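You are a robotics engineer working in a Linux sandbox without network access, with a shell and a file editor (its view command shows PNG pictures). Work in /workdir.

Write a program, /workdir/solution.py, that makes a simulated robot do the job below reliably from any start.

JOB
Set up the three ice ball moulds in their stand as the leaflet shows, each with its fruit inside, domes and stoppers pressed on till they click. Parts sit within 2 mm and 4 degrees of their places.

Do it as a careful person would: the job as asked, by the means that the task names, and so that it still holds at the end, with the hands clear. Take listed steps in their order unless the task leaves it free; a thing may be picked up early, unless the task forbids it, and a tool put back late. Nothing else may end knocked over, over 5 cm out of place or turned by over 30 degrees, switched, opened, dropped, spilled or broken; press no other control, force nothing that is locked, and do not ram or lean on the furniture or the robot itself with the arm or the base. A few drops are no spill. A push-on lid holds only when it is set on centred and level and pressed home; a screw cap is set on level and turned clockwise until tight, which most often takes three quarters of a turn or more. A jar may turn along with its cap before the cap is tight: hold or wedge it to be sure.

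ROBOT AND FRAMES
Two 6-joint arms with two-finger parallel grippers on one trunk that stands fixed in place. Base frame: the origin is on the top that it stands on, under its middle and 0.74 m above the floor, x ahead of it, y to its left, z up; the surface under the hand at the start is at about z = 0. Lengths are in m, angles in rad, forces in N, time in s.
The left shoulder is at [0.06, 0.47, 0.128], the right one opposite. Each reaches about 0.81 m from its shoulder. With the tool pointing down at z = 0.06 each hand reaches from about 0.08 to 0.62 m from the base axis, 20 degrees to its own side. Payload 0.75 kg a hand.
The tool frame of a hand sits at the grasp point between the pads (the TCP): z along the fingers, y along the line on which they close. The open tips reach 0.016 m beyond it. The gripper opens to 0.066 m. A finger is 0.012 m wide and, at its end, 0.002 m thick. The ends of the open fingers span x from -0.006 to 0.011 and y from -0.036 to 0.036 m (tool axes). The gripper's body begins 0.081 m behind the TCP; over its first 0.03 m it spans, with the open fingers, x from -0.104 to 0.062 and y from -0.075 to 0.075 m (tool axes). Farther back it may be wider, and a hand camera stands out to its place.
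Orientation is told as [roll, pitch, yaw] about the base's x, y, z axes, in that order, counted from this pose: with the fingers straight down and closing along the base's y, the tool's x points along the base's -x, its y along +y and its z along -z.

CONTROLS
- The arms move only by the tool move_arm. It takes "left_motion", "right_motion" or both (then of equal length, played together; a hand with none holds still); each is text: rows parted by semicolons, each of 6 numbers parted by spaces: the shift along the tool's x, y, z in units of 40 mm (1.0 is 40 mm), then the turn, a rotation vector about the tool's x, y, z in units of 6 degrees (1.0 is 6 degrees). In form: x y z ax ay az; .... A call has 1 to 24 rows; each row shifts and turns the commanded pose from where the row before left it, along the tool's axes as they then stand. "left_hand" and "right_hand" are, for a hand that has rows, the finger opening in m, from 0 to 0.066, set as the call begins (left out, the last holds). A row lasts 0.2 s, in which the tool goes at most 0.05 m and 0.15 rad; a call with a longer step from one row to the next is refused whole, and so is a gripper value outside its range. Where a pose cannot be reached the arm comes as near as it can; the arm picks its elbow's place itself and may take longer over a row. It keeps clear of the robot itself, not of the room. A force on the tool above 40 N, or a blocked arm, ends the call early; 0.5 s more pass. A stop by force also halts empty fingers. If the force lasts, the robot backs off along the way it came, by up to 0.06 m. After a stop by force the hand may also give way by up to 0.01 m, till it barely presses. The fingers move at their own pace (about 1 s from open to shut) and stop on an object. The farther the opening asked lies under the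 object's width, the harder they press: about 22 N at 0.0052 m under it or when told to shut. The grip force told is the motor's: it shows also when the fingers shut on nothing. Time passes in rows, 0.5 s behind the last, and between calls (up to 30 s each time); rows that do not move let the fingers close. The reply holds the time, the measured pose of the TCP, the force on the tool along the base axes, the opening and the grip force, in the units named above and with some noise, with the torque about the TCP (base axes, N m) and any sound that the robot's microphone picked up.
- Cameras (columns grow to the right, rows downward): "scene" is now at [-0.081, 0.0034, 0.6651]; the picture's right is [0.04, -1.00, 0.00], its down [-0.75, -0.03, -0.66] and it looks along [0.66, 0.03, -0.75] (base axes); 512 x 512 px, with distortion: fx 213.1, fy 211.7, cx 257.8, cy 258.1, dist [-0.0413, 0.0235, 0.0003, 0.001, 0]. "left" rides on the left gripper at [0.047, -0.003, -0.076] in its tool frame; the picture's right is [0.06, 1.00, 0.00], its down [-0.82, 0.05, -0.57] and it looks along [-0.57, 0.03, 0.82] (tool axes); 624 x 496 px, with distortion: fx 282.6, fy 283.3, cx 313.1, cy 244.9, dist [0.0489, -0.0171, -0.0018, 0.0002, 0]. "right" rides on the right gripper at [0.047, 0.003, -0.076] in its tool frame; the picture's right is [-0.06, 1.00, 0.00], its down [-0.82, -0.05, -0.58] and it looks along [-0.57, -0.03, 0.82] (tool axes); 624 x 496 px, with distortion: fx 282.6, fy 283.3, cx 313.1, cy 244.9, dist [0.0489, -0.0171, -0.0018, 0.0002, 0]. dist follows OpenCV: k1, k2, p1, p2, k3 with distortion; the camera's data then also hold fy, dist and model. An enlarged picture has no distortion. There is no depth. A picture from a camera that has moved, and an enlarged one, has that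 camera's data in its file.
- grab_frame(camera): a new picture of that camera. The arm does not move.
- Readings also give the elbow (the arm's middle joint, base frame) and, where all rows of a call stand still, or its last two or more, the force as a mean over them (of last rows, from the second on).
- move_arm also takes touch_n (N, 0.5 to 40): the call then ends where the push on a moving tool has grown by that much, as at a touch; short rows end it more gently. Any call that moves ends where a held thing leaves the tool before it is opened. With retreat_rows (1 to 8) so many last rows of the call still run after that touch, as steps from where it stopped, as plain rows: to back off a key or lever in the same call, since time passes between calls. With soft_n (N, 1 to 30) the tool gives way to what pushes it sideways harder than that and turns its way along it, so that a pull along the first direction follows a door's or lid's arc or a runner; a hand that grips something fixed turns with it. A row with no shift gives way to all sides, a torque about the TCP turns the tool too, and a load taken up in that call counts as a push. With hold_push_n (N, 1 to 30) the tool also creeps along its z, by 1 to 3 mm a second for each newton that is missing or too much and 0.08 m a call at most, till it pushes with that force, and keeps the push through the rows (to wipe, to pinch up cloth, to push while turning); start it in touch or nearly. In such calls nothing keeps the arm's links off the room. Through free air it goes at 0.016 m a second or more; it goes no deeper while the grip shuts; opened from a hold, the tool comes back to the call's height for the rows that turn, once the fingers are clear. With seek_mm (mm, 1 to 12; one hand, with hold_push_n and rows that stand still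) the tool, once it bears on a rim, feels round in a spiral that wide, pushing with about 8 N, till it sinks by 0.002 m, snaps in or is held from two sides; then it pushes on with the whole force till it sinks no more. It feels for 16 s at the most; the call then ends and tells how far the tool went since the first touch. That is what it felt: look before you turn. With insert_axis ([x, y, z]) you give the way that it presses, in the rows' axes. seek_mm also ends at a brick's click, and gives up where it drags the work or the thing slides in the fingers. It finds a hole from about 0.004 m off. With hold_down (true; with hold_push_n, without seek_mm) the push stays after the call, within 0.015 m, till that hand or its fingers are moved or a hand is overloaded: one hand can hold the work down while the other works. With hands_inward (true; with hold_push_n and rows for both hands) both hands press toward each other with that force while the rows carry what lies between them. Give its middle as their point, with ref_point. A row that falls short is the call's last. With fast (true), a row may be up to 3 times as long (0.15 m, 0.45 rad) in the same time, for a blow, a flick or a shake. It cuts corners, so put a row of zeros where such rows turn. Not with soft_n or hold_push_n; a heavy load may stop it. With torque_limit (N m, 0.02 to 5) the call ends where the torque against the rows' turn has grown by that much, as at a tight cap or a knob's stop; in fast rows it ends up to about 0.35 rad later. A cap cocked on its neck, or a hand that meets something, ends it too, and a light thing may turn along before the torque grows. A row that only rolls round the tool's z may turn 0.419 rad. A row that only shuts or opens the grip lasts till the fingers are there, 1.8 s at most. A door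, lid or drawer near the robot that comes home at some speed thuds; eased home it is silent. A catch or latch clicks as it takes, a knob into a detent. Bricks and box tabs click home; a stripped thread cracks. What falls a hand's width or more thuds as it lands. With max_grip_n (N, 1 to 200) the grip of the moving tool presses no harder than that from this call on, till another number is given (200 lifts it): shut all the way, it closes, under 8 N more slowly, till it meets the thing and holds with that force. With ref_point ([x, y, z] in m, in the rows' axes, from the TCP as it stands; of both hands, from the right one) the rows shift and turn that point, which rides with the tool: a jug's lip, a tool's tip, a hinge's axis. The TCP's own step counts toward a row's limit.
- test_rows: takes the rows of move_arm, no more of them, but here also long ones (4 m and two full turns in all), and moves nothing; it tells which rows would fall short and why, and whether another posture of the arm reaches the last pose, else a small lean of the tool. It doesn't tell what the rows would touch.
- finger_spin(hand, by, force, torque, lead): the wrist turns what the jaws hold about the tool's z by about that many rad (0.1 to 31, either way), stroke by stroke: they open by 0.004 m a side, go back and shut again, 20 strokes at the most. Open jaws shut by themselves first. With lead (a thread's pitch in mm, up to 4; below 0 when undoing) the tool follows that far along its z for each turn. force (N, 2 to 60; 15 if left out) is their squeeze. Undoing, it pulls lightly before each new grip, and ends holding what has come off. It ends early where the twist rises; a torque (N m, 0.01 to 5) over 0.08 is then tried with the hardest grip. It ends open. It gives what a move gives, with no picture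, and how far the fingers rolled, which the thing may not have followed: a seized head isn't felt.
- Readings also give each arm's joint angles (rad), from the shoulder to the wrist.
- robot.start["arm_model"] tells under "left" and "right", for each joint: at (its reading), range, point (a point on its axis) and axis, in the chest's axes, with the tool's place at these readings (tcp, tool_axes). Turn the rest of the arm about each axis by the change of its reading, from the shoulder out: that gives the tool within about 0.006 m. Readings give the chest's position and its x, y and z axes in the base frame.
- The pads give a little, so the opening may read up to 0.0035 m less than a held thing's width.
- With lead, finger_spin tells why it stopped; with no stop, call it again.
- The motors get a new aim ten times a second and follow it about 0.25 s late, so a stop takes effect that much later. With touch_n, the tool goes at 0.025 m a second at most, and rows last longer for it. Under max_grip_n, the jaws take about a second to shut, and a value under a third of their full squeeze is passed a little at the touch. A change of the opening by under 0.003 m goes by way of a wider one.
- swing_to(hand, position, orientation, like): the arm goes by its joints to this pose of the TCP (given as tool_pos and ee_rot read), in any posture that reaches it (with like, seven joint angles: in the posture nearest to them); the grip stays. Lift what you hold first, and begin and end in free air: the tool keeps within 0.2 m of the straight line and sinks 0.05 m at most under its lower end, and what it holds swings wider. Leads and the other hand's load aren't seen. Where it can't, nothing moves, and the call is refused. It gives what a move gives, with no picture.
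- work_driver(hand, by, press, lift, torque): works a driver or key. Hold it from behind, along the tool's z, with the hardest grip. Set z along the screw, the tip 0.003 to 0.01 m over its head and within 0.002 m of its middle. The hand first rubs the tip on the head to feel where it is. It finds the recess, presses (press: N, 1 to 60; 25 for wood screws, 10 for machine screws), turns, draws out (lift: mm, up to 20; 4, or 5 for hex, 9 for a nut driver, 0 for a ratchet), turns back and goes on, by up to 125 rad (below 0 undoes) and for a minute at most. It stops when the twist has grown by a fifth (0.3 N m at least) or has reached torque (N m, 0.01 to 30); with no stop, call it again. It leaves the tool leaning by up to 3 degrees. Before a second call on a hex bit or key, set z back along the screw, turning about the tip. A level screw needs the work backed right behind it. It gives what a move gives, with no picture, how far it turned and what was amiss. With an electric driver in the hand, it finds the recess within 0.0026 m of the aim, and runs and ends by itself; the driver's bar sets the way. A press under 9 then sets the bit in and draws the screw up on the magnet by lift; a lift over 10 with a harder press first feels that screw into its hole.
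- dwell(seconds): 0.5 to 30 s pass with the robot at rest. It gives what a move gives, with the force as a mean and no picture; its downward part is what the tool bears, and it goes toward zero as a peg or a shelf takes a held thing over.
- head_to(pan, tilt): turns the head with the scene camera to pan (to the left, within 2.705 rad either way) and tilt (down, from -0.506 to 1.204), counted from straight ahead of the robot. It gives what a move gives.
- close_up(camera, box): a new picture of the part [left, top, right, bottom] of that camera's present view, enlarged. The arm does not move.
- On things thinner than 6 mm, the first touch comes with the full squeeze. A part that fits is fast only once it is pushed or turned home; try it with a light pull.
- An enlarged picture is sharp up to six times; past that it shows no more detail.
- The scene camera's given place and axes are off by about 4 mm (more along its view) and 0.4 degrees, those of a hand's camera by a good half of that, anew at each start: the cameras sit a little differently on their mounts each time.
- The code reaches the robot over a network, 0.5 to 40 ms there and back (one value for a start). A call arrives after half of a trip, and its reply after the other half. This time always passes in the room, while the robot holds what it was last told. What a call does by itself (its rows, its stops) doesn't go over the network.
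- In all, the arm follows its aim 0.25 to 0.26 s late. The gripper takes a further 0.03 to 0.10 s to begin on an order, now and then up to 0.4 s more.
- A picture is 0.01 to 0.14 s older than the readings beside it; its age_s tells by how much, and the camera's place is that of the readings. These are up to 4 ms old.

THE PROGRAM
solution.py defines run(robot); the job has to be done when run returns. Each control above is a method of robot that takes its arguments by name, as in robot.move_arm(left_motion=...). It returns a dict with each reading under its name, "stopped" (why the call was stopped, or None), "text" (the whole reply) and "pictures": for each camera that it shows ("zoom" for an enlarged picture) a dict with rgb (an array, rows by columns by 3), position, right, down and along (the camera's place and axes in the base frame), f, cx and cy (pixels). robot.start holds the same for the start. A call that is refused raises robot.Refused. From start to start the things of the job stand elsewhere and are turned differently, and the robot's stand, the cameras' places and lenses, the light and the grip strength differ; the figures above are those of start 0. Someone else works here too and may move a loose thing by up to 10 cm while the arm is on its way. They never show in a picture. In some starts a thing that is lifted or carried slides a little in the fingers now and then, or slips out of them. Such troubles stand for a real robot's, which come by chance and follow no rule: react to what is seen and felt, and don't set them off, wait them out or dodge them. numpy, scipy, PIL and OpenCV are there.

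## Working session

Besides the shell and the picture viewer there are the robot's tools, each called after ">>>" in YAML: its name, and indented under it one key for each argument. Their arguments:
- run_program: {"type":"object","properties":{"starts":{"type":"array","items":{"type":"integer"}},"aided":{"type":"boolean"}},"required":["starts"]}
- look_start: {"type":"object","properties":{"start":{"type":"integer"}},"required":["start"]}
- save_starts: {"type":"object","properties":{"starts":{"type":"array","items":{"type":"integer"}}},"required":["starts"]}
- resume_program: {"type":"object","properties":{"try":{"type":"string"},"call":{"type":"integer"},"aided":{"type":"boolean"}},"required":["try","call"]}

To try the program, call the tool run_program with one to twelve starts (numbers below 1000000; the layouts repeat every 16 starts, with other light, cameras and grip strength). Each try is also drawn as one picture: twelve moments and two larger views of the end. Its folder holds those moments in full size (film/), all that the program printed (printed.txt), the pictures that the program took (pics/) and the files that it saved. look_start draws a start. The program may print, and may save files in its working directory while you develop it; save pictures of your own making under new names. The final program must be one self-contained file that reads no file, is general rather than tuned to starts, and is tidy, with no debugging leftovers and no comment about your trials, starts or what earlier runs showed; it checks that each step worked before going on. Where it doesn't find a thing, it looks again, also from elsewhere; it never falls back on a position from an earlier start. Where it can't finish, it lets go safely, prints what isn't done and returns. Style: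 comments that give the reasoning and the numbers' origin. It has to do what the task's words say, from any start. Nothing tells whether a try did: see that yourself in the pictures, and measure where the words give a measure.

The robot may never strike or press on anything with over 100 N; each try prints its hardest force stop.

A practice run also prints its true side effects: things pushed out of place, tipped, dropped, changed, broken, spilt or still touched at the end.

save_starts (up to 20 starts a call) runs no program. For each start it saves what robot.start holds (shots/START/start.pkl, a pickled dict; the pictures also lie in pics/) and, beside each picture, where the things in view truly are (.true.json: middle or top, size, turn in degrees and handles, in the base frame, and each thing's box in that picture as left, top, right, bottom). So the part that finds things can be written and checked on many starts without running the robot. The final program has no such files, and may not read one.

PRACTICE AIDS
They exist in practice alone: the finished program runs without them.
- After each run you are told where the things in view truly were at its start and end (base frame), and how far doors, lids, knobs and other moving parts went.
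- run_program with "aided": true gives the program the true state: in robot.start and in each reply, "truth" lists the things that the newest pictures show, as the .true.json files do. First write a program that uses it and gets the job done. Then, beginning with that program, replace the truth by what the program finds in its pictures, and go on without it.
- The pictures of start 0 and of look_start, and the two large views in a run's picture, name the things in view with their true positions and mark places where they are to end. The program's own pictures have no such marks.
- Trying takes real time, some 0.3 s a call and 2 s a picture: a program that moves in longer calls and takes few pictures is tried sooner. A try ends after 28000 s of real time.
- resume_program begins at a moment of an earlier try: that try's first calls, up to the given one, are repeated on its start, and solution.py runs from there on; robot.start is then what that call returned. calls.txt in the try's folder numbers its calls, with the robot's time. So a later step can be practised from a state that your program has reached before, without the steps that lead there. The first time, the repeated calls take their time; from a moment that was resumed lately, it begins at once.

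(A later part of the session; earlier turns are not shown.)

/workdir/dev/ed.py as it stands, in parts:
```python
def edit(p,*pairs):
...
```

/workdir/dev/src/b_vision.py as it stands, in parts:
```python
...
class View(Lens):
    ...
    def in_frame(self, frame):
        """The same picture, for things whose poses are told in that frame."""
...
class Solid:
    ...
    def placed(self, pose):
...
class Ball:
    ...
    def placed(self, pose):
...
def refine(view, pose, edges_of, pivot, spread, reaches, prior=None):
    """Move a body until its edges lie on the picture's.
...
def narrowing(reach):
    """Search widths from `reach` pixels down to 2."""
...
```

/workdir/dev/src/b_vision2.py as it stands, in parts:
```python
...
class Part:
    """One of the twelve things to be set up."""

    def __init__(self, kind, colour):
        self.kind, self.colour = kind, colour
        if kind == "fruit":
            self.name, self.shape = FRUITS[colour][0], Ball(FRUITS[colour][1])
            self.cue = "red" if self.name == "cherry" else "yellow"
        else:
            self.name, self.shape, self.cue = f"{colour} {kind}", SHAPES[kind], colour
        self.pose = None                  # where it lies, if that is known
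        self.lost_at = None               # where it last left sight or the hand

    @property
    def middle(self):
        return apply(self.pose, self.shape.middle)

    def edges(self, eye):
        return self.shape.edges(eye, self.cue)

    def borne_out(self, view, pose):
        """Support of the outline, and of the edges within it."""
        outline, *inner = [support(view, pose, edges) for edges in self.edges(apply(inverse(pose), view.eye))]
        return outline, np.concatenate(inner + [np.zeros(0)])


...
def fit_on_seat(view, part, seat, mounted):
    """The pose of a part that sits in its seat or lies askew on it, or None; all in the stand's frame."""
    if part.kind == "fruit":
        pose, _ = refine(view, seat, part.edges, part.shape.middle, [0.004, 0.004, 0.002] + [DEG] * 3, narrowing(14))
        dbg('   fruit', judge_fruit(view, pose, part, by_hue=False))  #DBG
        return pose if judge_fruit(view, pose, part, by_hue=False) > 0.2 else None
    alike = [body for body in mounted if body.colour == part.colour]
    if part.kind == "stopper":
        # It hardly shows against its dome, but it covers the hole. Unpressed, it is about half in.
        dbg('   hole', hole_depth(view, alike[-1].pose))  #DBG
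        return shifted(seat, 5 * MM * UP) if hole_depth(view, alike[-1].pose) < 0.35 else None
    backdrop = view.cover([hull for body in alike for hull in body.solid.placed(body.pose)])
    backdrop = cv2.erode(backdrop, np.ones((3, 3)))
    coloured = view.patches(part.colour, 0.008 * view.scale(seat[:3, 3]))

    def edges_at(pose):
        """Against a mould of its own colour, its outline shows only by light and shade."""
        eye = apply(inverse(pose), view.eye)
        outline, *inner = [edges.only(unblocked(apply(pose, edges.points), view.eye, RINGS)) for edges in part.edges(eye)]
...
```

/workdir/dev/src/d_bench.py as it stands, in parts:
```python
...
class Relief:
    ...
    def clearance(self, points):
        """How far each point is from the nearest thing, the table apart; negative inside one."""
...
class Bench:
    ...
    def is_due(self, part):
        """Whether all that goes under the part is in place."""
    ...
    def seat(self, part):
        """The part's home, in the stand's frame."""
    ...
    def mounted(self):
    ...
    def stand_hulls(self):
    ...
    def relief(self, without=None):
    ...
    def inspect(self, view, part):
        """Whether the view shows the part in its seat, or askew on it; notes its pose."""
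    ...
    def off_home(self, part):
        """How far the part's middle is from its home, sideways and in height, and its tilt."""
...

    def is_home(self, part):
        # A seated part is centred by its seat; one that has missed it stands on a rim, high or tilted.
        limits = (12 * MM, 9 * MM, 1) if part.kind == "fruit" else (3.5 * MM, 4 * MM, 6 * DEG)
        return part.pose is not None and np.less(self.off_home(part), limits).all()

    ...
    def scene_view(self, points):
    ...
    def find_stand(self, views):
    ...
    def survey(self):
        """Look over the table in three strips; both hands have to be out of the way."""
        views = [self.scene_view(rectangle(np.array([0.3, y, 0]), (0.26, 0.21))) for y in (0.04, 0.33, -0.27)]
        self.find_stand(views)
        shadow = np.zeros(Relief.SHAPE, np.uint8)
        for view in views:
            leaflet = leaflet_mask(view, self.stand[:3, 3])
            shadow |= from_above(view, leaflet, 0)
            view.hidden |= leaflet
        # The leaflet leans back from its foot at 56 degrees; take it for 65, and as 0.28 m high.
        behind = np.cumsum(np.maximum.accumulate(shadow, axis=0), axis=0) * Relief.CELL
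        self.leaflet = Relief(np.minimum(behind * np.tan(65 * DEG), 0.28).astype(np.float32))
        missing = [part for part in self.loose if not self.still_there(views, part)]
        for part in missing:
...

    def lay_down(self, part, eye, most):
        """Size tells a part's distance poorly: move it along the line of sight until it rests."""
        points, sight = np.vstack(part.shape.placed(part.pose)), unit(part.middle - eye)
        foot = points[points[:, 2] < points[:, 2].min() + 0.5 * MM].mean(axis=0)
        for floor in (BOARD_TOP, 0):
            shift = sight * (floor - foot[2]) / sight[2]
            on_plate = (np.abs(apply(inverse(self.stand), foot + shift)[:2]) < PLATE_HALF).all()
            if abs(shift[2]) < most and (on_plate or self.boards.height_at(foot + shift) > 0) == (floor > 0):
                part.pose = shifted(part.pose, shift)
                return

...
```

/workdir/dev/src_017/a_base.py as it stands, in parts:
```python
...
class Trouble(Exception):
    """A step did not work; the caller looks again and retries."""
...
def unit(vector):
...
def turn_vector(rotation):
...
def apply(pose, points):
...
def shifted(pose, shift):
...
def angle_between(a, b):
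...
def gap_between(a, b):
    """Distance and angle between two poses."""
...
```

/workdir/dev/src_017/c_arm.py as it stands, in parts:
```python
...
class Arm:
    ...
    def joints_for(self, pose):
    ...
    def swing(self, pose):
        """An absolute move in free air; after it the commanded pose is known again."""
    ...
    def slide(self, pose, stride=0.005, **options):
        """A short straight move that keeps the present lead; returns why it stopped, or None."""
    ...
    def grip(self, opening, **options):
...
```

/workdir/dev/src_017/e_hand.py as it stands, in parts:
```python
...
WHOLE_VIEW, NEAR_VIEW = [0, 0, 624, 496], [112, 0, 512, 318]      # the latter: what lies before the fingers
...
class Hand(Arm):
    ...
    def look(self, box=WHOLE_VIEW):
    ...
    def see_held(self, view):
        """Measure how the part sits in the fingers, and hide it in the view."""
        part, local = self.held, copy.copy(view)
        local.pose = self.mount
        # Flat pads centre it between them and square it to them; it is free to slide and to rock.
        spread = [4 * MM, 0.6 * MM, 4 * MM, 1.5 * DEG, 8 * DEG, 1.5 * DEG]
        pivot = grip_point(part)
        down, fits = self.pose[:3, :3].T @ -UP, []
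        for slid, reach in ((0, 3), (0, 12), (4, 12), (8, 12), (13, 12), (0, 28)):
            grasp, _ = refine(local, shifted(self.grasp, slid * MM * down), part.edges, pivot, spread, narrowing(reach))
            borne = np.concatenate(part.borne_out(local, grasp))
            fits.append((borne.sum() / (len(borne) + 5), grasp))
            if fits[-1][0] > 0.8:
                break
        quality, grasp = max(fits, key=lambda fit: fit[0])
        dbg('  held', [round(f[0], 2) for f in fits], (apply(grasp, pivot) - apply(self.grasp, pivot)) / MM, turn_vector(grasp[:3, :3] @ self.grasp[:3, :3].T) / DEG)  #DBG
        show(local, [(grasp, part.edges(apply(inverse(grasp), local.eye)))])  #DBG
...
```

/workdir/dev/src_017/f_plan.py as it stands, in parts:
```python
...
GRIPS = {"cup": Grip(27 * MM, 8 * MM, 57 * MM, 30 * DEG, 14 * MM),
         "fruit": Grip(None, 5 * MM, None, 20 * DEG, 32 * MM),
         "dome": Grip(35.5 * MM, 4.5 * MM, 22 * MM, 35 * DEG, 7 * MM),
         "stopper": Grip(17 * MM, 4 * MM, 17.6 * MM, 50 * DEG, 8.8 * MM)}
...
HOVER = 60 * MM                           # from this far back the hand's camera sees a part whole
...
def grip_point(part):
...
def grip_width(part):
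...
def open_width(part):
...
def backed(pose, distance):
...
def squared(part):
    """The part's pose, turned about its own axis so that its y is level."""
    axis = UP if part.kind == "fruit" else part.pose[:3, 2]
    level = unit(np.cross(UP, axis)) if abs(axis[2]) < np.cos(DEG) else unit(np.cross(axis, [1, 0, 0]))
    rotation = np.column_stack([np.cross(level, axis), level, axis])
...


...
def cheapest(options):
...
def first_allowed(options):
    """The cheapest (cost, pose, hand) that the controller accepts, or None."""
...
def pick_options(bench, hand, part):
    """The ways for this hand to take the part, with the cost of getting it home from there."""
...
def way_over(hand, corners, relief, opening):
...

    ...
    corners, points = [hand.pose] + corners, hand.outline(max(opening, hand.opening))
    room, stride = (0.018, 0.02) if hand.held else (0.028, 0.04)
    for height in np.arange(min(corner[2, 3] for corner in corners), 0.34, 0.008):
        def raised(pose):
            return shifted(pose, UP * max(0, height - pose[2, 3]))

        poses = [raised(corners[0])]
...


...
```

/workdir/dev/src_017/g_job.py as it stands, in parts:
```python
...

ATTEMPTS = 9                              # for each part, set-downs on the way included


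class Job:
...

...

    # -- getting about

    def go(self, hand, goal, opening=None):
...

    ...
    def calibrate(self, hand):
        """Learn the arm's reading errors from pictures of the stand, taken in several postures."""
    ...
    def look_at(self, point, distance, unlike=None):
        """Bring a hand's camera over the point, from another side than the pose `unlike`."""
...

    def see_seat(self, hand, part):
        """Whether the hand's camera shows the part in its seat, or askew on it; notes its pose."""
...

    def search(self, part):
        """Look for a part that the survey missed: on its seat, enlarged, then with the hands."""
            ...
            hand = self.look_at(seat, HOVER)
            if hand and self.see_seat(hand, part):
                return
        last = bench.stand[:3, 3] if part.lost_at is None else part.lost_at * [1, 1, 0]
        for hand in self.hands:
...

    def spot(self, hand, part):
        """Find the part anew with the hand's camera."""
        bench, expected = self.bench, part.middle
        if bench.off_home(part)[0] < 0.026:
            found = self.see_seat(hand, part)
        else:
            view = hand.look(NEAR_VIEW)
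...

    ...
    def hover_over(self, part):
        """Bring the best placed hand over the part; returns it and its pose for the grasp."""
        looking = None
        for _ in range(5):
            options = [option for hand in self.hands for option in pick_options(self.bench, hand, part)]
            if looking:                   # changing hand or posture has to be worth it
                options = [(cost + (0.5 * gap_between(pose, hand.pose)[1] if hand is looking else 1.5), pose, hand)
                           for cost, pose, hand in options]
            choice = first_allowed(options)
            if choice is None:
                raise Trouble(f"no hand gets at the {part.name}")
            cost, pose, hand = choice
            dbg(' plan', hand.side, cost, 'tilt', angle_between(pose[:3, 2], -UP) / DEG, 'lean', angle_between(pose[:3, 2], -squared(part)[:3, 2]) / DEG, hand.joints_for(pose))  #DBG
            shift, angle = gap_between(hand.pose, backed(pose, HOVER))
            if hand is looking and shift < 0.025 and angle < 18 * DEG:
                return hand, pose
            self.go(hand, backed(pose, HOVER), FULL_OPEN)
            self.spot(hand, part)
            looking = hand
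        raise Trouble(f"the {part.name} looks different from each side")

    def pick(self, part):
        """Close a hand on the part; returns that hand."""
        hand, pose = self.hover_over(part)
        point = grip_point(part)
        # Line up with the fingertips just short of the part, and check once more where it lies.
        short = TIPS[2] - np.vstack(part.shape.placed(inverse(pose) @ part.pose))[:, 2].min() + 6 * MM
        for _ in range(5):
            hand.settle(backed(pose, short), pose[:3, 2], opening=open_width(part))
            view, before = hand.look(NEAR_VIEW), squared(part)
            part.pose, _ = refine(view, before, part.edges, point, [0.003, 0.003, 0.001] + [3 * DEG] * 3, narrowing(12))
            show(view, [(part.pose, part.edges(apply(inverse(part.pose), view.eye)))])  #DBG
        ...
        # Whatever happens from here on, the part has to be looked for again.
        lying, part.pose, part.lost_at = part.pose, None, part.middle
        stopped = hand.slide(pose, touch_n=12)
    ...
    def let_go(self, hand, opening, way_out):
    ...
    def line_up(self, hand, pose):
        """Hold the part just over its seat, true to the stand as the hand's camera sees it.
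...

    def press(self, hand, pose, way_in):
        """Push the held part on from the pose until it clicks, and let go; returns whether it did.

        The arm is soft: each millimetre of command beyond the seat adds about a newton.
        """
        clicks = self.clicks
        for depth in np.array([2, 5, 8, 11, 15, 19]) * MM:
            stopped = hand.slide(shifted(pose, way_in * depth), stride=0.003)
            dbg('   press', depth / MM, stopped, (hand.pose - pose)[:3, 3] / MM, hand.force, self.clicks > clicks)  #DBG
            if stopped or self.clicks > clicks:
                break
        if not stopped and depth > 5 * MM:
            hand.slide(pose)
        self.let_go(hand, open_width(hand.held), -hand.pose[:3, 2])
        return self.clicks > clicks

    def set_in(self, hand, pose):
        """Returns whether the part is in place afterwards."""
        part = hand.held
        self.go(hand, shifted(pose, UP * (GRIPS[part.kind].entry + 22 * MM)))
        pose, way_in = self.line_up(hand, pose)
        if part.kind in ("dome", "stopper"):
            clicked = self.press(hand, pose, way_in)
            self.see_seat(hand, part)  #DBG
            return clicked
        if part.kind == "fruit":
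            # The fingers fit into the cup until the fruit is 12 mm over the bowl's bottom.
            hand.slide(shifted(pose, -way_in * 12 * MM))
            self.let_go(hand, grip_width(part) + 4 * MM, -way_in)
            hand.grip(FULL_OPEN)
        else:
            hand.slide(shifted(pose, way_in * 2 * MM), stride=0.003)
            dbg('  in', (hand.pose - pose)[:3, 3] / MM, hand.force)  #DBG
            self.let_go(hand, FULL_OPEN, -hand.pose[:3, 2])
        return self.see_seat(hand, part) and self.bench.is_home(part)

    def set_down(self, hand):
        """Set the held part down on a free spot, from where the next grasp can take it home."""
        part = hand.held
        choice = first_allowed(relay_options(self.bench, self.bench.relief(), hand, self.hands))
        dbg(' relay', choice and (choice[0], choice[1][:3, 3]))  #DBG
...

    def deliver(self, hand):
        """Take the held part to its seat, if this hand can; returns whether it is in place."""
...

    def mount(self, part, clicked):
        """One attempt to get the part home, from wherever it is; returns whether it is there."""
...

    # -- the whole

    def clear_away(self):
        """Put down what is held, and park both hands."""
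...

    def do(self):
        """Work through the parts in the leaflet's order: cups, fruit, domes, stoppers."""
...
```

```bash
cd /workdir/dev; python3 - <<'E'
from ed import edit
edit('b_vision2.py',
('''        self.lost_at = None               # where it last left sight or the hand
''','''        self.lost_at = None               # where it last left sight or the hand
        self.grasps = []                  # the tool's poses in the tries so far
        self.clicked = False              # whether it has snapped home
        self.doubted = False              # whether it has had to be checked again once in place
'''),
('Unpressed, it is about half in.','Unpressed, it stands a little proud.'),
('shifted(seat, 5 * MM * UP) if hole_depth','shifted(seat, 3.5 * MM * UP) if hole_depth'))
edit('d_bench.py',
('''    def is_home(self, part):''','''    def is_on_seat(self, part):
        """Whether it lies in or on what takes it, however askew."""
        return part.pose is not None and self.off_home(part)[0] < 0.026

    def is_home(self, part):'''),
('''        self.find_stand(views)
''','''        self.find_stand(views)
        self.check_mounted()
'''),
('''    def lay_down(self, part, eye, most):''','''    def check_mounted(self):
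        """Count as loose again any mould's uppermost part that no longer shows in its seat."""
        tops = {part.colour: part for part in self.placed}.values()
        tops = [part for part in tops if part.kind != "fruit" and not part.doubted]
        if tops:
            view = self.scene_view(np.vstack(self.stand_hulls())).in_frame(self.stand)
            for part in tops:
                under = [body for body in self.mounted() if body.colour != part.colour or body.solid is not part.shape]
                if fit_on_seat(view, part, self.seat(part), under) is None:
                    dbg(' doubt', part.name)  #DBG
                    self.placed.remove(part)
                    part.pose, part.doubted = None, True

    def lay_down(self, part, eye, most):'''))
edit('e_hand.py',
(('        part, local = self.held, copy.copy(view)','        dbg(\'  held\''),
'''        part, local = self.held, view.in_frame(self.pose)
        # Flat pads centre it between them and square it to them; it is free to slide and to rock.
        spread = np.array([4 * MM, 0.6 * MM, 4 * MM, 1.5 * DEG, 8 * DEG, 1.5 * DEG])
        pivot = grip_point(part)
        down, fits = self.pose[:3, :3].T @ -UP, []
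        for slid, reach in ((0, 3), (0, 12), (4, 12), (-4, 12), (8, 12), (13, 12), (0, 28)):
            grasp, _ = refine(local, shifted(self.grasp, slid * MM * down), part.edges, pivot, spread, narrowing(reach))
            borne = np.concatenate(part.borne_out(local, grasp))
            fits.append((borne.sum() / (len(borne) + 5), grasp))
            if fits[-1][0] > 0.8:
                break
        quality, grasp = max(fits, key=lambda fit: fit[0])
        dbg('  rock', turn_vector(grasp[:3, :3] @ self.grasp[:3, :3].T) / DEG) if part.kind == 'stopper' else 0  #DBG
        if part.kind == "stopper" and gap_between(grasp, self.grasp)[1] < 7 * DEG:
            # Its picture tells its tilt only to some 3 degrees; how it lay on the table tells more.
            start = shifted(self.grasp, apply(grasp, pivot) - apply(self.grasp, pivot))
            grasp, _ = refine(local, start, part.edges, pivot, np.minimum(spread, 0.25 * DEG), (4, 3, 2))
'''))
edit('f_plan.py',
('''    level = unit(''','''    if part.kind == "stopper":            # it rests only upright, on its head or flat on its side
        resting = UP * np.sign(axis[2]) if abs(axis[2]) > 0.7 else unit(axis * [1, 1, 0])
        axis = resting if angle_between(axis, resting) < 12 * DEG else axis
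    level = unit('''),
('''    room, stride = (0.018, 0.02) if hand.held else (0.028, 0.04)
''','''    room, stride = (0.018, 0.02) if hand.held else (0.028, 0.04)
    # Beside something tall, the ends may have less room than that at any height.
    ends = np.stack([apply(shifted(end, UP * (0.33 - end[2, 3])), points) for end in (corners[0], corners[-1])])
    room = np.clip(relief.clearance(ends).min() - 0.004, 0.006, room)
'''))
edit('g_job.py',
(('    @property\n    def clicks','    # -- getting about'),''),
(('    def see_seat','    def search'),''),
('if hand and self.see_seat(hand, part):\n                return\n','if hand and bench.inspect(hand.look(), part):\n                return\n'),
('''        if bench.off_home(part)[0] < 0.026:
            found = self.see_seat(hand, part)
''','''        if bench.is_on_seat(part):
            found = bench.inspect(hand.look(), part)
'''),
(('        looking = None\n','        raise Trouble(f"the {part.name} looks different'),
'''        looking = None
        for _ in range(6):
            options = []
            for hand in self.hands:
                for cost, pose, _ in pick_options(self.bench, hand, part):
                    if looking:           # changing hand or posture has to be worth it
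                        cost += 0.5 * gap_between(pose, hand.pose)[1] if hand is looking else 1.5
                    cost += sum(gap_between(pose, tried)[1] < 25 * DEG for tried in part.grasps)
                    options.append((cost, pose, hand))
            if not looking and cheapest(options) > AWKWARD:
                # Before going to such lengths, make sure from above how it lies.
                looking = self.look_at(part.middle, HOVER + part.shape.height / 2)
                if looking:
                    self.spot(looking, part)
                    continue
            choice = first_allowed(options)
            if choice is None:
                raise Trouble(f"no hand gets at the {part.name}")
            cost, pose, hand = choice
            dbg(' plan', hand.side, cost, 'tilt', angle_between(pose[:3, 2], -UP) / DEG, 'lean', angle_between(pose[:3, 2], -squared(part)[:3, 2]) / DEG, hand.joints_for(pose))  #DBG
            shift, angle = gap_between(hand.pose, backed(pose, HOVER))
            if hand is looking and shift < 0.025 and angle < 18 * DEG:
                part.grasps.append(pose)
                return hand, pose
            self.go(hand, backed(pose, HOVER), FULL_OPEN)
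            self.spot(hand, part)
            looking = hand
'''),
('''            view, before = hand.look(NEAR_VIEW), squared(part)
''','''            if self.bench.is_on_seat(part):       # there it merges with its mould from so near
                break
            view, before = hand.look(NEAR_VIEW), squared(part)
'''),
('lying, part.pose, part.lost_at = part.pose, None, part.middle','lying, part.pose, part.lost_at, part.clicked = squared(part), None, part.middle, False'),
(('    def press(self','    def set_down'),
'''    def press(self, hand, pose, way_in):
        """Push the held part in, ever harder, until a cup has arrived or the others click.

        The arm is soft: each millimetre of command beyond where it is held up adds about a newton.
        """
        part, clicks = hand.held, hand.clicks
        for depth in np.array([2, 5, 8, 11, 15, 19]) * MM:
            try:
                stopped = hand.slide(shifted(pose, way_in * depth), stride=0.003)
            finally:
                part.clicked = hand.clicks > clicks
            dbg('   press', depth / MM, stopped, (hand.pose - pose)[:3, 3] / MM, hand.force, part.clicked)  #DBG
            home = part.clicked or part.kind == "cup" and (pose - hand.pose)[:3, 3] @ way_in < 2.5 * MM
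            if home or stopped:
                break
        if not stopped and depth > 5 * MM:
            hand.slide(pose)              # ease off
        return home

    def set_in(self, hand, pose):
        """Returns whether the part is in place afterwards."""
        part = hand.held
        for _ in range(3):
            self.go(hand, shifted(pose, UP * (GRIPS[part.kind].entry + 22 * MM)))
            pose, way_in = self.line_up(hand, pose)
            if part.kind == "fruit":
                # The fingers fit into the cup until the fruit is 12 mm over the bowl's bottom.
                hand.slide(shifted(pose, -way_in * 12 * MM))
                self.let_go(hand, grip_width(part) + 4 * MM, -way_in)
                hand.grip(FULL_OPEN)
                break
            if self.press(hand, pose, way_in):
                self.let_go(hand, open_width(part), -hand.pose[:3, 2])
                break
            hand.slide(shifted(pose, -way_in * (GRIPS[part.kind].entry + 12 * MM)))
        else:
            raise Trouble(f"the {part.name} does not go in")
        return self.bench.inspect(hand.look(), part) and self.bench.is_home(part)

'''),
(('    def mount(self','    # -- the whole'),
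'''    def mount(self, part):
        """One attempt to get the part home, from wherever it is; returns whether it is there."""
        bench = self.bench
        if part.pose is None:
            self.search(part)
        elif bench.is_on_seat(part):
            hand = self.look_at(part.middle, HOVER + part.shape.height / 2)
            if hand:
                self.spot(hand, part)
        if bench.is_home(part) and (part.clicked or part.kind in ("cup", "fruit")):
            return True
        return self.deliver(self.pick(part))

'''),
(('    def do(self):',None),
'''    def prepare(self):
        """Clear the view, look the table over, and calibrate the arms the first time."""
        self.clear_away()
        self.bench.survey()
        for hand in self.hands:
            if not hand.calibrated:
                self.calibrate(hand)

    def do(self):
        """Work through the parts in the leaflet's order: cups, fruit, domes, stoppers."""
        bench, attempts = self.bench, collections.Counter()
        for hand in self.hands:
            hand.swing(hand.rest)
        while attempts[None] < ATTEMPTS:
            part = None
            try:
                self.prepare()
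                part = next((part for part in bench.loose if bench.is_due(part) and attempts[part] < ATTEMPTS), None)
                if part is None:
                    return
                dbg('==', part.name)  #DBG
                if self.mount(part):
                    bench.placed.append(part)
                    continue
            except (Trouble, self.robot.Refused) as trouble:
                print(f"Looking again: {trouble}.")
                dbg('!!', trouble)  #DBG
            attempts[part] += 1


def run(robot):
    job = Job(robot)
    job.do()
    missing = [part.name for part in job.bench.loose]
    print("Not in place: " + ", ".join(missing) + "." if missing else "All three moulds are set up.")
'''),
('''ATTEMPTS = 9                              # for each part, set-downs on the way included
''','''ATTEMPTS = 9                              # for each part, set-downs on the way included
AWKWARD = 4                               # the cost of a plan that tilts the hand far or sets the part down
'''))
E
```

```text
(no output)
```

>>> run_program:
  starts: [0,2]
  aided: true

```text
start 0: the program ran to its end; ended at 639 s after 484 calls; force stops 0; side effects: none; picture: runs/018_start0/film.png
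truly, at the start (base frame, m): mould cup middle [0.421, 0.399, 0.029], turned -146.0 degrees; cherry middle [0.178, 0.232, 0.011], turned -111.0 degrees; mould cup middle [0.245, 0.399, 0.026], turned -146.0 degrees; melon ball middle [0.306, 0.237, 0.023], turned 162.0 degrees; mould cup middle [0.182, 0.12, 0.018], turned 166.0 degrees; green grape middle [0.366, 0.114, 0.01], turned -134.0 degrees; mould dome middle [0.21, -0.314, 0.027], turned -20.0 degrees; mould stopper middle [0.304, -0.255, 0.023], turned 77.0 degrees; mould dome middle [0.299, -0.375, 0.021], turned -9.0 degrees; mould stopper middle [0.171, -0.212, 0.012], turned -44.0 degrees; mould dome middle [0.386, 0.007, 0.021], turned 32.0 degrees; mould stopper middle [0.193, -0.14, 0.012], turned 128.0 degrees; fruit board middle [0.353, 0.331, 0.007], turned -93.0 degrees; ice mould stand middle [0.28, 0.05, 0.012], turned -90.0 degrees; dome board middle [0.325, -0.218, 0.01], turned -90.0 degrees; ice ball moulds leaflet middle [0.584, 0.04, 0.133], turned -93.0 degrees
truly, at the end (base frame, m): mould cup middle [0.286, 0.125, 0.028], turned 169.0 degrees; mould cup middle [0.285, 0.049, 0.028], turned 154.0 degrees; melon ball middle [0.285, 0.049, 0.028], turned 146.0 degrees; mould cup middle [0.285, -0.026, 0.028], turned -160.0 degrees; green grape middle [0.285, -0.026, 0.026], turned -164.0 degrees; mould dome middle [0.286, 0.125, 0.06], turned -135.0 degrees; mould stopper middle [0.286, 0.125, 0.083], turned 38.0 degrees; mould dome middle [0.285, 0.049, 0.06], turned 35.0 degrees; mould stopper middle [0.285, 0.049, 0.083], turned -30.0 degrees; mould dome middle [0.285, -0.026, 0.06], turned 17.0 degrees; mould stopper middle [0.285, -0.026, 0.083], turned 123.0 degrees;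 fruit board middle [0.353, 0.331, 0.007], turned -93.0 degrees; dome board middle [0.325, -0.218, 0.01], turned -90.0 degrees; checked tea towel middle [0.267, 0.699, 0.019], its own corners [[0.354, 0.665, 0.01], [0.28, 0.741, 0.001], [0.174, 0.782, 0.001], [0.284, 0.634, 0.042]], 20% lying open; cocktail napkin middle [0.105, 0.698, 0.015], its own corners [[0.082, 0.72, 0.004], [0.071, 0.82, 0.001], [0.094, 0.636, 0.033], [0.187, 0.652, 0.001]], 32% lying open
Looking again: the teal cup does not go in.
Looking again: the blue stopper cannot be made out in the hand.
All three moulds are set up.

start 2: the program ran to its end; ended at 481 s after 370 calls; force stops 0; side effects: none; picture: runs/018_start2/film.png
truly, at the start (base frame, m): mould cup middle [0.211, 0.279, 0.026], turned -91.0 degrees; cherry middle [0.321, 0.343, 0.022], turned 35.0 degrees; mould cup middle [0.399, 0.121, 0.018], turned -32.0 degrees; melon ball middle [0.315, 0.281, 0.023], turned -96.0 degrees; mould cup middle [0.413, 0.474, 0.018], turned 62.0 degrees; green grape middle [0.191, 0.207, 0.01], turned 12.0 degrees; mould dome middle [0.214, -0.322, 0.032], turned -14.0 degrees; mould stopper middle [0.221, -0.193, 0.023], turned 82.0 degrees; mould dome middle [0.304, -0.319, 0.032], turned -144.0 degrees; mould stopper middle [0.416, -0.275, 0.009], turned -98.0 degrees; mould dome middle [0.183, 0.022, 0.021], turned -76.0 degrees; mould stopper middle [0.447, -0.174, 0.012], turned -155.0 degrees; ice mould stand middle [0.28, 0.05, 0.012], turned -90.0 degrees; dome board middle [0.3, -0.227, 0.01], turned -97.0 degrees; ice ball moulds leaflet middle [0.562, 0.08, 0.133], turned -89.0 degrees; fruit board middle [0.325, 0.318, 0.007], turned -90.0 degrees
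truly, at the end (base frame, m): mould cup middle [0.285, 0.126, 0.028], turned -97.0 degrees; cherry middle [0.284, 0.125, 0.027], turned -15.0 degrees; mould cup middle [0.285, 0.051, 0.028], turned -1.0 degrees; melon ball middle [0.285, 0.05, 0.028], turned -125.0 degrees; mould cup middle [0.285, -0.025, 0.028], turned -61.0 degrees; mould dome middle [0.285, 0.126, 0.06], turned -31.0 degrees; mould stopper middle [0.285, 0.126, 0.083], turned -24.0 degrees; mould dome middle [0.285, 0.051, 0.06], turned -109.0 degrees; mould stopper middle [0.568, -0.281, 0.009], turned -91.0 degrees; mould dome middle [0.285, -0.025, 0.06], turned -77.0 degrees; mould stopper middle [0.447, -0.174, 0.012], turned -155.0 degrees; fruit board middle [0.325, 0.318, 0.007], turned -90.0 degrees; dome board middle [0.3, -0.227, 0.01], turned -97.0 degrees; checked tea towel middle [0.267, 0.7, 0.019], its own corners [[0.354, 0.665, 0.01], [0.28, 0.741, 0.001], [0.174, 0.782, 0.001], [0.284, 0.634, 0.042]], 20% lying open; ice ball moulds leaflet middle [0.562, 0.08, 0.133], turned -89.0 degrees; ice mould stand middle [0.28, 0.05, 0.012], turned -90.0 degrees
Looking again: the right arm was stopped on its way: out of reach.
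Looking again: the right arm was stopped on its way: out of reach.
Looking again: the right arm was stopped on its way: out of reach.
Looking again: the right arm was stopped on its way: out of reach.
Looking again: the right arm was stopped on its way: out of reach.
Looking again: the right arm was stopped on its way: out of reach.
Looking again: the right arm was stopped on its way: out of reach.
Looking again: the right arm was stopped on its way: out of reach.
Looking again: the right arm was stopped on its way: out of reach.
Looking again: the right arm was stopped on its way: out of reach.
Not in place: pink stopper, teal stopper.
```

```bash
cd /workdir/runs/018_start0; grep -v "  ways\|^[0-9]* cal \|sight\|held (\|fingers" dbg.txt | cut -c1-150 | sed -n '1,400p' | awk '/== teal cup/,/== cherry/'; echo ......; grep -v "  ways\|^[0-9]* cal \|fingers" dbg.txt | cut -c1-150 | awk '/== blue dome/,0'
```

```text
91 == teal cup
92  plan left 0.72 tilt 0.74 lean 0.00 [-1.25 0.24 1.94 0.02 0.95 0.05]
94   spot [0.45 0.90 -0.91] 0.47
95  plan left 0.72 tilt 0.47 lean 0.00 [-1.25 0.24 1.94 0.03 0.95 0.05]
97   near 0.91 [0.13 -0.33 0.84] miss [1.93 2.52 -1.54]
99   near 0.91 [0.57 0.31 -0.11] miss [0.03 0.47 -0.19]
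100   down None [-0.10 -1.63 -0.02] [0.40 0.30 1.80]
101   width 56.30 57.00
104  seat 0.76 [-1.17 0.78 0.98 0.04 1.37 0.66]
107   line 0.61 [-0.84 0.17 0.11] [0.02 0.83 0.19] miss [-1.1 -1.7 -3.9] 1.07
109   line 0.61 [-1.34 0.72 -1.20] [0.58 0.98 0.13] miss [-1.28 -0.52 0.50] 0.63
111   line 0.62 [-1.43 0.34 -1.25] [0.47 1.18 0.31] miss [-1.91 0.50 -1.36] 0.33
113   line 0.62 [-1.07 -0.23 -0.91] [0.37 1.20 0.31] miss [-1.64 0.16 0.35] 0.11
114    press 2.00 None [0.9 -0.4 10.9] [-3.5 8.0 16.4] False
115    press 5.00 None [0.6 0.4 9.1] [-3.7 9.5 15.7] False
116    press 8.00 None [1.4 2.3 4.2] [-6.5 13.0 18.5] False
117    press 11.00 None [1.3 2.4 3.8] [-5.3 13.9 21.4] False
118    press 15.00 None [1.2 2.6 4.3] [-6.9 16.8 23.8] False
119    press 19.00 None [1.55 1.89 2.77] [-7.8 15.9 26.2] False
124   line 0.59 [-0.30 -0.25 -0.54] [0.01 0.94 0.19] miss [-3.4 -1.9 0.2] 7.54
126   line 0.62 [-1.42 -0.38 -0.97] [0.14 1.06 0.20] miss [0.0 -0.3 -3.5] 0.56
127    press 2.00 None [1.5 1.0 10.7] [-3.3 7.6 12.0] False
128    press 5.00 None [1.9 2.9 6.4] [-3.9 9.3 10.9] False
129    press 8.00 None [1.6 2.8 5.8] [-3.3 9.1 15.9] False
130    press 11.00 None [2.0 2.6 6.0] [-3.3 9.0 20.4] False
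131    press 15.00 None [2.1 2.6 5.5] [-4.5 12.0 23.0] False
132    press 19.00 None [2.2 2.3 4.4] [-6.2 12.8 24.6] False
137   line 0.61 [-0.49 -0.66 -0.03] [0.01 0.67 0.17] miss [-1.4 1.6 -3.3] 1.49
139   line 0.61 [-1.33 -0.77 -0.93] [0.03 0.91 0.24] miss [-1.61 0.01 -1.13] 1.18
141   line 0.65 [-0.51 -0.32 -1.11] [0.08 0.81 0.36] miss [0.25 0.21 0.81] 0.67
142    press 2.00 None [1.1 0.2 13.3] [-4.8 9.6 15.5] False
143    press 5.00 None [1.1 0.2 13.8] [-2.5 4.9 20.7] False
144    press 8.00 None [1.1 0.3 13.9] [-3.3 6.3 21.1] False
145    press 11.00 None [1.1 0.3 13.9] [-4.4 12.9 22.2] False
146    press 15.00 None [0.8 -0.2 12.7] [-5.9 13.5 24.5] False
147    press 19.00 None [0.7 -0.1 10.4] [-7.4 14.6 25.4] False
149 !! the teal cup does not go in
150  relay (0.61, [0.15 -0.03 0.03])
154   set down [0.25 -2.52 3.06] [0.8 -3.5 7.8]
161    on seat 0.76 0.76
161    on seat 0.71 0.71
161 == teal cup
162  plan right 0.52 tilt 0.87 lean 0.00 [1.37 0.45 1.60 -0.01 1.10 0.01]
164   spot [0.63 -0.33 -1.62] 0.39
165  plan right 0.53 tilt 0.39 lean 0.00 [1.38 0.46 1.59 -0.02 1.10 0.02]
167   near 0.86 [0.37 0.43 0.76] miss [-0.76 -0.15 -1.18]
168   down None [-0.59 0.10 0.60] [0.70 -0.50 1.00]
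169   width 56.00 57.00
172  seat 0.54 [1.11 0.59 1.32 -0.02 1.24 -0.24]
175   line 0.63 [-0.07 0.74 0.69] [-0.31 0.65 0.23] miss [-0.83 -2.29 -2.66] 0.77
177   line 0.64 [0.47 0.77 0.86] [-0.27 0.88 0.01] miss [-1.29 0.20 -0.08] 0.07
178    press 2.00 None [0.03 0.47 -0.60] [1.3 -0.2 3.9] False
181    on seat 0.70 0.70
181   seat? 0.62 [-1.79 0.25 -0.25] [1.29 0.91 2.32]
186    on seat 0.76 0.76
186    on seat 0.72 0.72
186    on seat 0.77 0.77
186 == cherry
......
275 == blue dome
276  plan right 1.47 tilt 12.68 lean 30.00 [0.73 -0.15 2.40 0.10 1.10 -2.73]
280   sight ((1.49, blue dome, 2, 17))
280   spot [2.57 0.27 2.32] 17.04
281  plan right 1.50 tilt 12.96 lean 30.00 [0.72 -0.15 2.38 0.10 1.12 -2.74]
283   near 0.89 [0.02 -0.14 -0.64] miss [-1.08 -0.97 1.20]
284   down None [-0.18 0.48 -0.26] [0.10 0.30 2.00]
285   width 20.90 22.00
287   held (0.74, 0.74, 0.74, 0.74, 0.73, 0.73, 0.74) [0.46 -0.04 0.28] [0.17 0.02 -0.10]
288  seat 1.13 [1.20 0.71 1.06 0.05 0.86 -0.19]
292   held (0.61, 0.61, 0.61, 0.61, 0.26, 0.24, 0.61) [0.15 0.01 -0.16] [-0.15 -0.22 0.09]
292   line 0.59 [-1.63 0.15 -0.10] [-0.50 0.74 0.33] miss [0.6 -2.9 -5.1] 0.85
294   held (0.59, 0.59, 0.59, 0.59, 0.23, 0.23, 0.59) [-0.01 -0.00 0.05] [0.02 0.00 -0.01]
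294   line 0.60 [-2.17 0.31 -0.37] [-0.35 0.86 0.29] miss [-0.93 1.19 0.74] 0.07
296   held (0.59, 0.59, 0.59, 0.59, 0.20, 0.19, 0.59) [0.01 -0.00 -0.01] [0.01 -0.05 -0.01]
296   line 0.58 [-2.08 0.17 -0.34] [-0.68 0.84 0.27] miss [-2.03 -0.18 -0.50] 0.07
298   held (0.59, 0.59, 0.59, 0.59, 0.25, 0.23, 0.58) [-0.00 0.00 0.01] [-0.00 -0.01 0.00]
298   line 0.61 [-1.29 0.56 -0.14] [-0.32 0.80 0.28] miss [-1.04 0.85 1.14] 0.17
299    press 2.00 None [0.90 0.20 0.93] [0.3 -1.3 5.4] False
300    press 5.00 None [1.23 1.09 0.15] [0.1 -1.6 10.3] True
303    on seat 0.77 0.77
303   seat? 0.66 [-1.16 0.36 -0.14] [0.72 0.63 0.43]
308    on seat 0.79 0.79
308 == pink dome
309  plan right 0.27 tilt 9.99 lean 10.00 [0.37 -0.23 2.49 0.02 0.72 -0.23]
311   sight ((1.41, pink dome, 1, 0))
311   spot [3.6 2.0 1.1] 0.30
312  plan right 0.28 tilt 9.86 lean 10.00 [0.37 -0.22 2.47 0.02 0.73 -0.23]
314   near 0.94 [0.90 -0.25 0.11] miss [-0.41 -0.60 -0.45]
315   down None [-0.07 -0.50 -0.84] [0.30 -0.50 1.50]
316   width 21.80 22.00
318   held (0.59, 0.59, 0.59, 0.59, 0.41, 0.41, 0.59) [-0.22 0.01 -0.01] [-0.14 0.03 0.02]
319  seat 0.18 [1.16 0.68 1.03 0.00 1.27 -0.20]
323   held (0.64, 0.64, 0.64, 0.64, 0.29, 0.28, 0.64) [-0.11 -0.05 0.16] [0.09 0.06 -0.02]
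323   line 0.68 [0.82 0.42 1.31] [-0.54 0.15 -0.19] miss [-0.2 -2.9 -5.6] 0.23
325   held (0.52, 0.52, 0.36, 0.52, 0.24, 0.24, 0.38) [0.02 0.01 -0.04] [-0.02 0.08 0.00]
325   line 0.68 [0.05 0.09 0.01] [-0.67 0.55 -0.06] miss [-2.42 1.03 -0.11] 0.32
327   held (0.65, 0.65, 0.65, 0.65, 0.28, 0.29, 0.65) [-0.02 0.00 0.06] [0.03 -0.02 -0.00]
327   line 0.67 [0.68 0.22 0.62] [-0.73 0.36 -0.12] miss [0.16 -0.30 0.07] 0.10
328    press 2.00 None [0.53 0.72 0.62] [1.80 -0.10 2.80] False
329    press 5.00 None [1.52 0.14 -0.58] [-0.2 -2.4 6.7] True
332    on seat 0.73 0.73
332   seat? 0.68 [-0.49 0.14 -0.05] [0.77 0.45 0.25]
337    on seat 0.79 0.79
337    on seat 0.79 0.79
337 == teal dome
338  plan left 0.21 tilt 10.00 lean 10.00 [-0.97 0.71 1.11 0.02 1.14 0.07]
340   sight ((1.50, teal dome, 0, 0))
340   spot [-0.56 -1.63 0.24] 0.35
341  plan left 0.21 tilt 9.85 lean 10.00 [-0.97 0.72 1.10 0.01 1.15 0.07]
343   near 0.92 [1.42 0.45 -0.20] miss [-2.0 4.2 -5.7]
345   near 0.94 [-1.47 -0.25 -0.54] miss [1.8 0.2 3.5]
347   near 0.94 [0.65 0.72 -0.28] miss [-0.43 -0.06 -0.92]
348   down None [0.18 -1.35 1.16] [0.10 -1.00 1.30]
349   width 21.90 22.00
351   held (0.71, 0.71, 0.71, 0.71, 0.71, 0.38, 0.71) [-0.22 0.00 -0.10] [0.08 -0.23 -0.01]
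352  seat 0.12 [-1.16 0.60 1.17 0.01 1.19 0.14]
355   held (0.58, 0.58, 0.40, 0.58, 0.27, 0.24, 0.38) [-0.04 0.02 0.00] [0.03 0.28 -0.00]
355   line 0.58 [-0.48 -0.44 -0.81] [-0.35 0.39 -0.43] miss [-3.6 -0.1 -4.2] 0.92
357   held (0.61, 0.61, 0.61, 0.61, 0.31, 0.33, 0.61) [-0.06 -0.01 0.11] [-0.01 0.05 0.00]
357   line 0.58 [-0.35 -1.04 -1.42] [-0.13 0.81 -0.02] miss [0.19 -0.50 2.80] 0.96
358    press 2.00 None [1.26 0.26 1.27] [-1.8 2.6 4.8] True
361    on seat 0.75 0.75
361   seat? 0.63 [0.48 -0.25 0.69] [0.61 0.66 0.33]
366    on seat 0.78 0.78
366    on seat 0.80 0.80
366    on seat 0.81 0.81
366 == blue stopper
367  plan right 2.24 tilt 30.00 lean 30.00 [0.75 0.44 1.71 -0.04 1.52 -0.08]
369   sight ((1.19, blue stopper, 15, 2))
369   spot [1.34 1.35 -0.01] 1.87
370  plan right 2.25 tilt 30.00 lean 30.00 [0.75 0.45 1.71 -0.04 1.52 -0.08]
372   near 0.70 [1.17 -0.17 0.31] miss [0.4 -0.3 -3.6]
373   down None [0.58 -0.77 -0.85] [1.00 1.00 1.70]
374   width 16.70 17.60
376   rock [0.3 -4.1 0.2]
376   held (0.63, 0.64, 0.65, 0.65, 0.64, 0.61, 0.64) [0.46 -0.57 -1.94] [-0.00 -0.00 -0.00]
377  seat 1.59 [1.15 0.71 1.03 0.23 0.94 2.58]
381   rock [0.1 -4.1 0.0]
381   held (0.21, 0.20, 0.20, 0.21, 0.23, 0.21, 0.20) [-4.2 0.1 6.6] [0.00 -0.00 0.00]
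381 !! the blue stopper cannot be made out in the hand
382   refused right 1.30 [1.52 0.78 1.15 -0.48 0.88 -2.20]
383  relay (1.34, [0.38 0.05 0.02])
385   rock [-0.10 -2.78 -0.06]
385   held (0.65, 0.64, 0.65, 0.63, 0.63, 0.63, 0.64) [-0.53 -0.05 0.51] [-0.00 -0.00 -0.00]
387   set down [0.22 0.74 2.02] [-0.4 -1.5 3.5]
394    on seat 0.78 0.78
394    on seat 0.79 0.79
394    on seat 0.81 0.81
394 == blue stopper
395  plan left 0.29 tilt 0.00 lean 0.00 [-0.92 0.71 1.17 0.04 1.25 0.11]
397   sight ((1.23, blue stopper, -1, 0))
397   spot [1.23 -1.20 0.00] 0.34
398  plan left 0.29 tilt 0.00 lean 0.00 [-0.92 0.71 1.16 0.04 1.26 0.11]
400   near 0.82 [-1.22 -0.80 0.04] miss [-0.5 2.0 -4.1]
402   near 0.81 [0.49 0.92 0.14] miss [1.51 0.43 0.89]
403   down None [-0.20 0.26 -0.82] [1.10 -0.60 1.40]
404   width 16.40 17.60
406   rock [-0.0 -4.6 -0.0]
406   held (0.58, 0.61, 0.60, 0.61, 0.60, 0.52, 0.61) [0.65 -0.13 1.86] [-0.00 -0.00 0.00]
407  seat 0.28 [-1.01 0.25 1.68 0.04 1.20 -1.02]
410   rock [-0.02 1.49 0.00]
410   held (0.45, 0.45, 0.45, 0.43, 0.40, 0.16, 0.45) [0.04 0.06 -0.01] [-0.00 0.01 -0.00]
410   line 0.53 [0.79 -0.67 0.65] [-0.08 0.53 0.22] miss [-2.25 -0.38 -3.07] 0.63
412   rock [-0.08 1.19 0.00]
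412   held (0.45, 0.44, 0.47, 0.40, 0.40, 0.14, 0.45) [0.09 -0.01 -0.11] [-0.00 0.00 -0.00]
412   line 0.51 [0.01 0.10 0.24] [0.14 0.96 0.29] miss [-0.96 -0.66 0.61] 0.35
414   rock [-0.07 1.32 0.00]
414   held (0.45, 0.45, 0.46, 0.44, 0.43, 0.17, 0.45) [0.03 0.01 -0.06] [-0.00 0.01 -0.00]
414   line 0.52 [0.35 -0.28 0.82] [0.17 0.84 0.29] miss [0.01 0.42 0.54] 0.28
415    press 2.00 None [1.58 -0.00 -0.60] [0.1 0.7 4.2] False
416    press 5.00 None [0.77 -0.27 -1.73] [-2.6 1.5 11.6] True
419    hole -0.30
419   seat? 0.56 [1.51 -0.60 0.90] [0.0 3.5 0.0]
424    hole -0.15
424    on seat 0.80 0.80
424    on seat 0.80 0.80
424 == pink stopper
427   sight ((1.20, pink stopper, 2, 0))
427   spot [-0.35 3.18 0.00] 0.01
428  plan right 0.78 tilt 10.00 lean 10.00 [1.19 -0.09 2.42 -0.06 0.65 0.13]
430   near 0.85 [0.32 -0.27 -0.08] miss [-0.54 -0.91 -0.68]
431   down None [0.68 2.00 0.55] [0.70 0.00 1.40]
432   width 16.20 17.60
434   rock [0.30 0.62 -0.06]
434   held (0.61, 0.61, 0.61, 0.58, 0.61, 0.04, 0.61) [-1.01 -0.17 0.75] [0.00 0.01 -0.00]
435  seat 0.58 [1.16 0.67 1.00 0.00 1.31 -0.19]
439   rock [0.22 1.73 -0.05]
439   held (0.44, 0.44, 0.43, 0.45, 0.11, 0.07, 0.44) [-0.68 0.15 0.93] [-0.00 0.01 0.00]
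439   line 0.60 [-0.76 0.48 -0.15] [-0.40 0.73 0.32] miss [-1.3 -1.5 -4.0] 1.04
441   rock [-0.06 -2.94 0.00]
441   held (0.38, 0.38, 0.38, 0.36, 0.42, 0.10, 0.38) [-0.44 0.04 0.79] [-0.00 -0.00 0.00]
441   line 0.60 [-0.36 1.02 0.59] [-0.34 0.93 0.33] miss [-2.10 -0.08 -3.10] 0.27
443   rock [0.03 1.54 -0.01]
443   held (0.44, 0.43, 0.43, 0.45, 0.43, 0.09, 0.44) [0.38 0.02 -0.63] [-0.00 0.01 0.00]
443   line 0.60 [-0.63 0.29 -0.14] [-0.57 0.96 0.36] miss [0.55 0.14 3.11] 0.45
444    press 2.00 None [-0.42 0.43 -1.04] [1.40 1.60 1.30] False
445    press 5.00 None [0.04 1.43 -1.74] [1.30 1.40 3.10] False
446    press 8.00 None [1.23 1.27 -2.04] [2.0 1.7 11.9] True
450    hole -0.05
450   seat? 0.62 [-1.21 1.07 -0.31] [0.0 3.5 0.0]
455    hole -0.13
455    hole -0.09
455    on seat 0.80 0.80
455 == teal stopper
456  plan right 0.31 tilt 0.00 lean 0.00 [1.19 0.20 2.02 -0.02 0.93 0.88]
458   sight ((1.19, teal stopper, -1, 0))
458   spot [1.30 1.10 0.00] 0.19
459  plan right 0.32 tilt 0.00 lean 0.00 [1.19 0.21 2.01 -0.02 0.93 0.88]
461   near 0.84 [0.77 -0.12 0.01] miss [-0.85 -0.69 -0.49]
462   down None [-1.32 -1.28 0.05] [0.30 -0.50 1.40]
463   width 16.50 17.60
465   rock [0.1 5.6 -0.0]
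465   held (0.50, 0.50, 0.55, 0.49, 0.55, 0.51, 0.48) [-0.53 0.14 0.77] [0.00 0.01 0.00]
466  seat 0.32 [1.10 0.54 1.23 -0.02 1.39 0.80]
469   rock [-0.03 1.28 -0.00]
469   held (0.43, 0.44, 0.40, 0.43, 0.39, 0.14, 0.43) [0.39 -0.18 -0.29] [-0.00 0.01 -0.00]
469   line 0.54 [0.02 1.01 -0.93] [0.07 0.39 0.20] miss [-0.79 -2.27 -1.32] 0.70
471   rock [-0.00 -2.78 0.00]
471   held (0.43, 0.43, 0.41, 0.43, 0.37, 0.16, 0.42) [1.98 0.14 -2.88] [-0.00 -0.00 -0.00]
471   line 0.55 [-0.60 1.52 -1.13] [0.17 0.52 0.13] miss [-2.35 0.15 2.30] 0.29
473   rock [0.00 1.44 -0.00]
473   held (0.42, 0.39, 0.43, 0.37, 0.42, 0.19, 0.42) [-2.07 -0.19 2.99] [-0.00 0.00 -0.00]
473   line 0.55 [-0.20 1.20 -1.43] [0.03 0.44 0.18] miss [1.3 1.1 -5.1] 0.09
475   rock [0.00 1.61 -0.00]
475   held (0.43, 0.43, 0.39, 0.42, 0.38, 0.21, 0.43) [0.01 -0.00 -0.00] [-0.00 0.01 -0.00]
475   line 0.55 [1.02 1.41 -0.60] [0.20 0.30 0.12] miss [0.54 0.14 1.82] 0.39
476    press 2.00 None [-0.12 0.37 0.08] [1.00 1.30 2.50] True
479    hole 0.00
479   seat? 0.54 [-1.34 1.44 -0.22] [0.0 3.5 0.0]
484    hole -0.15
484    hole -0.10
484    hole -0.15
```

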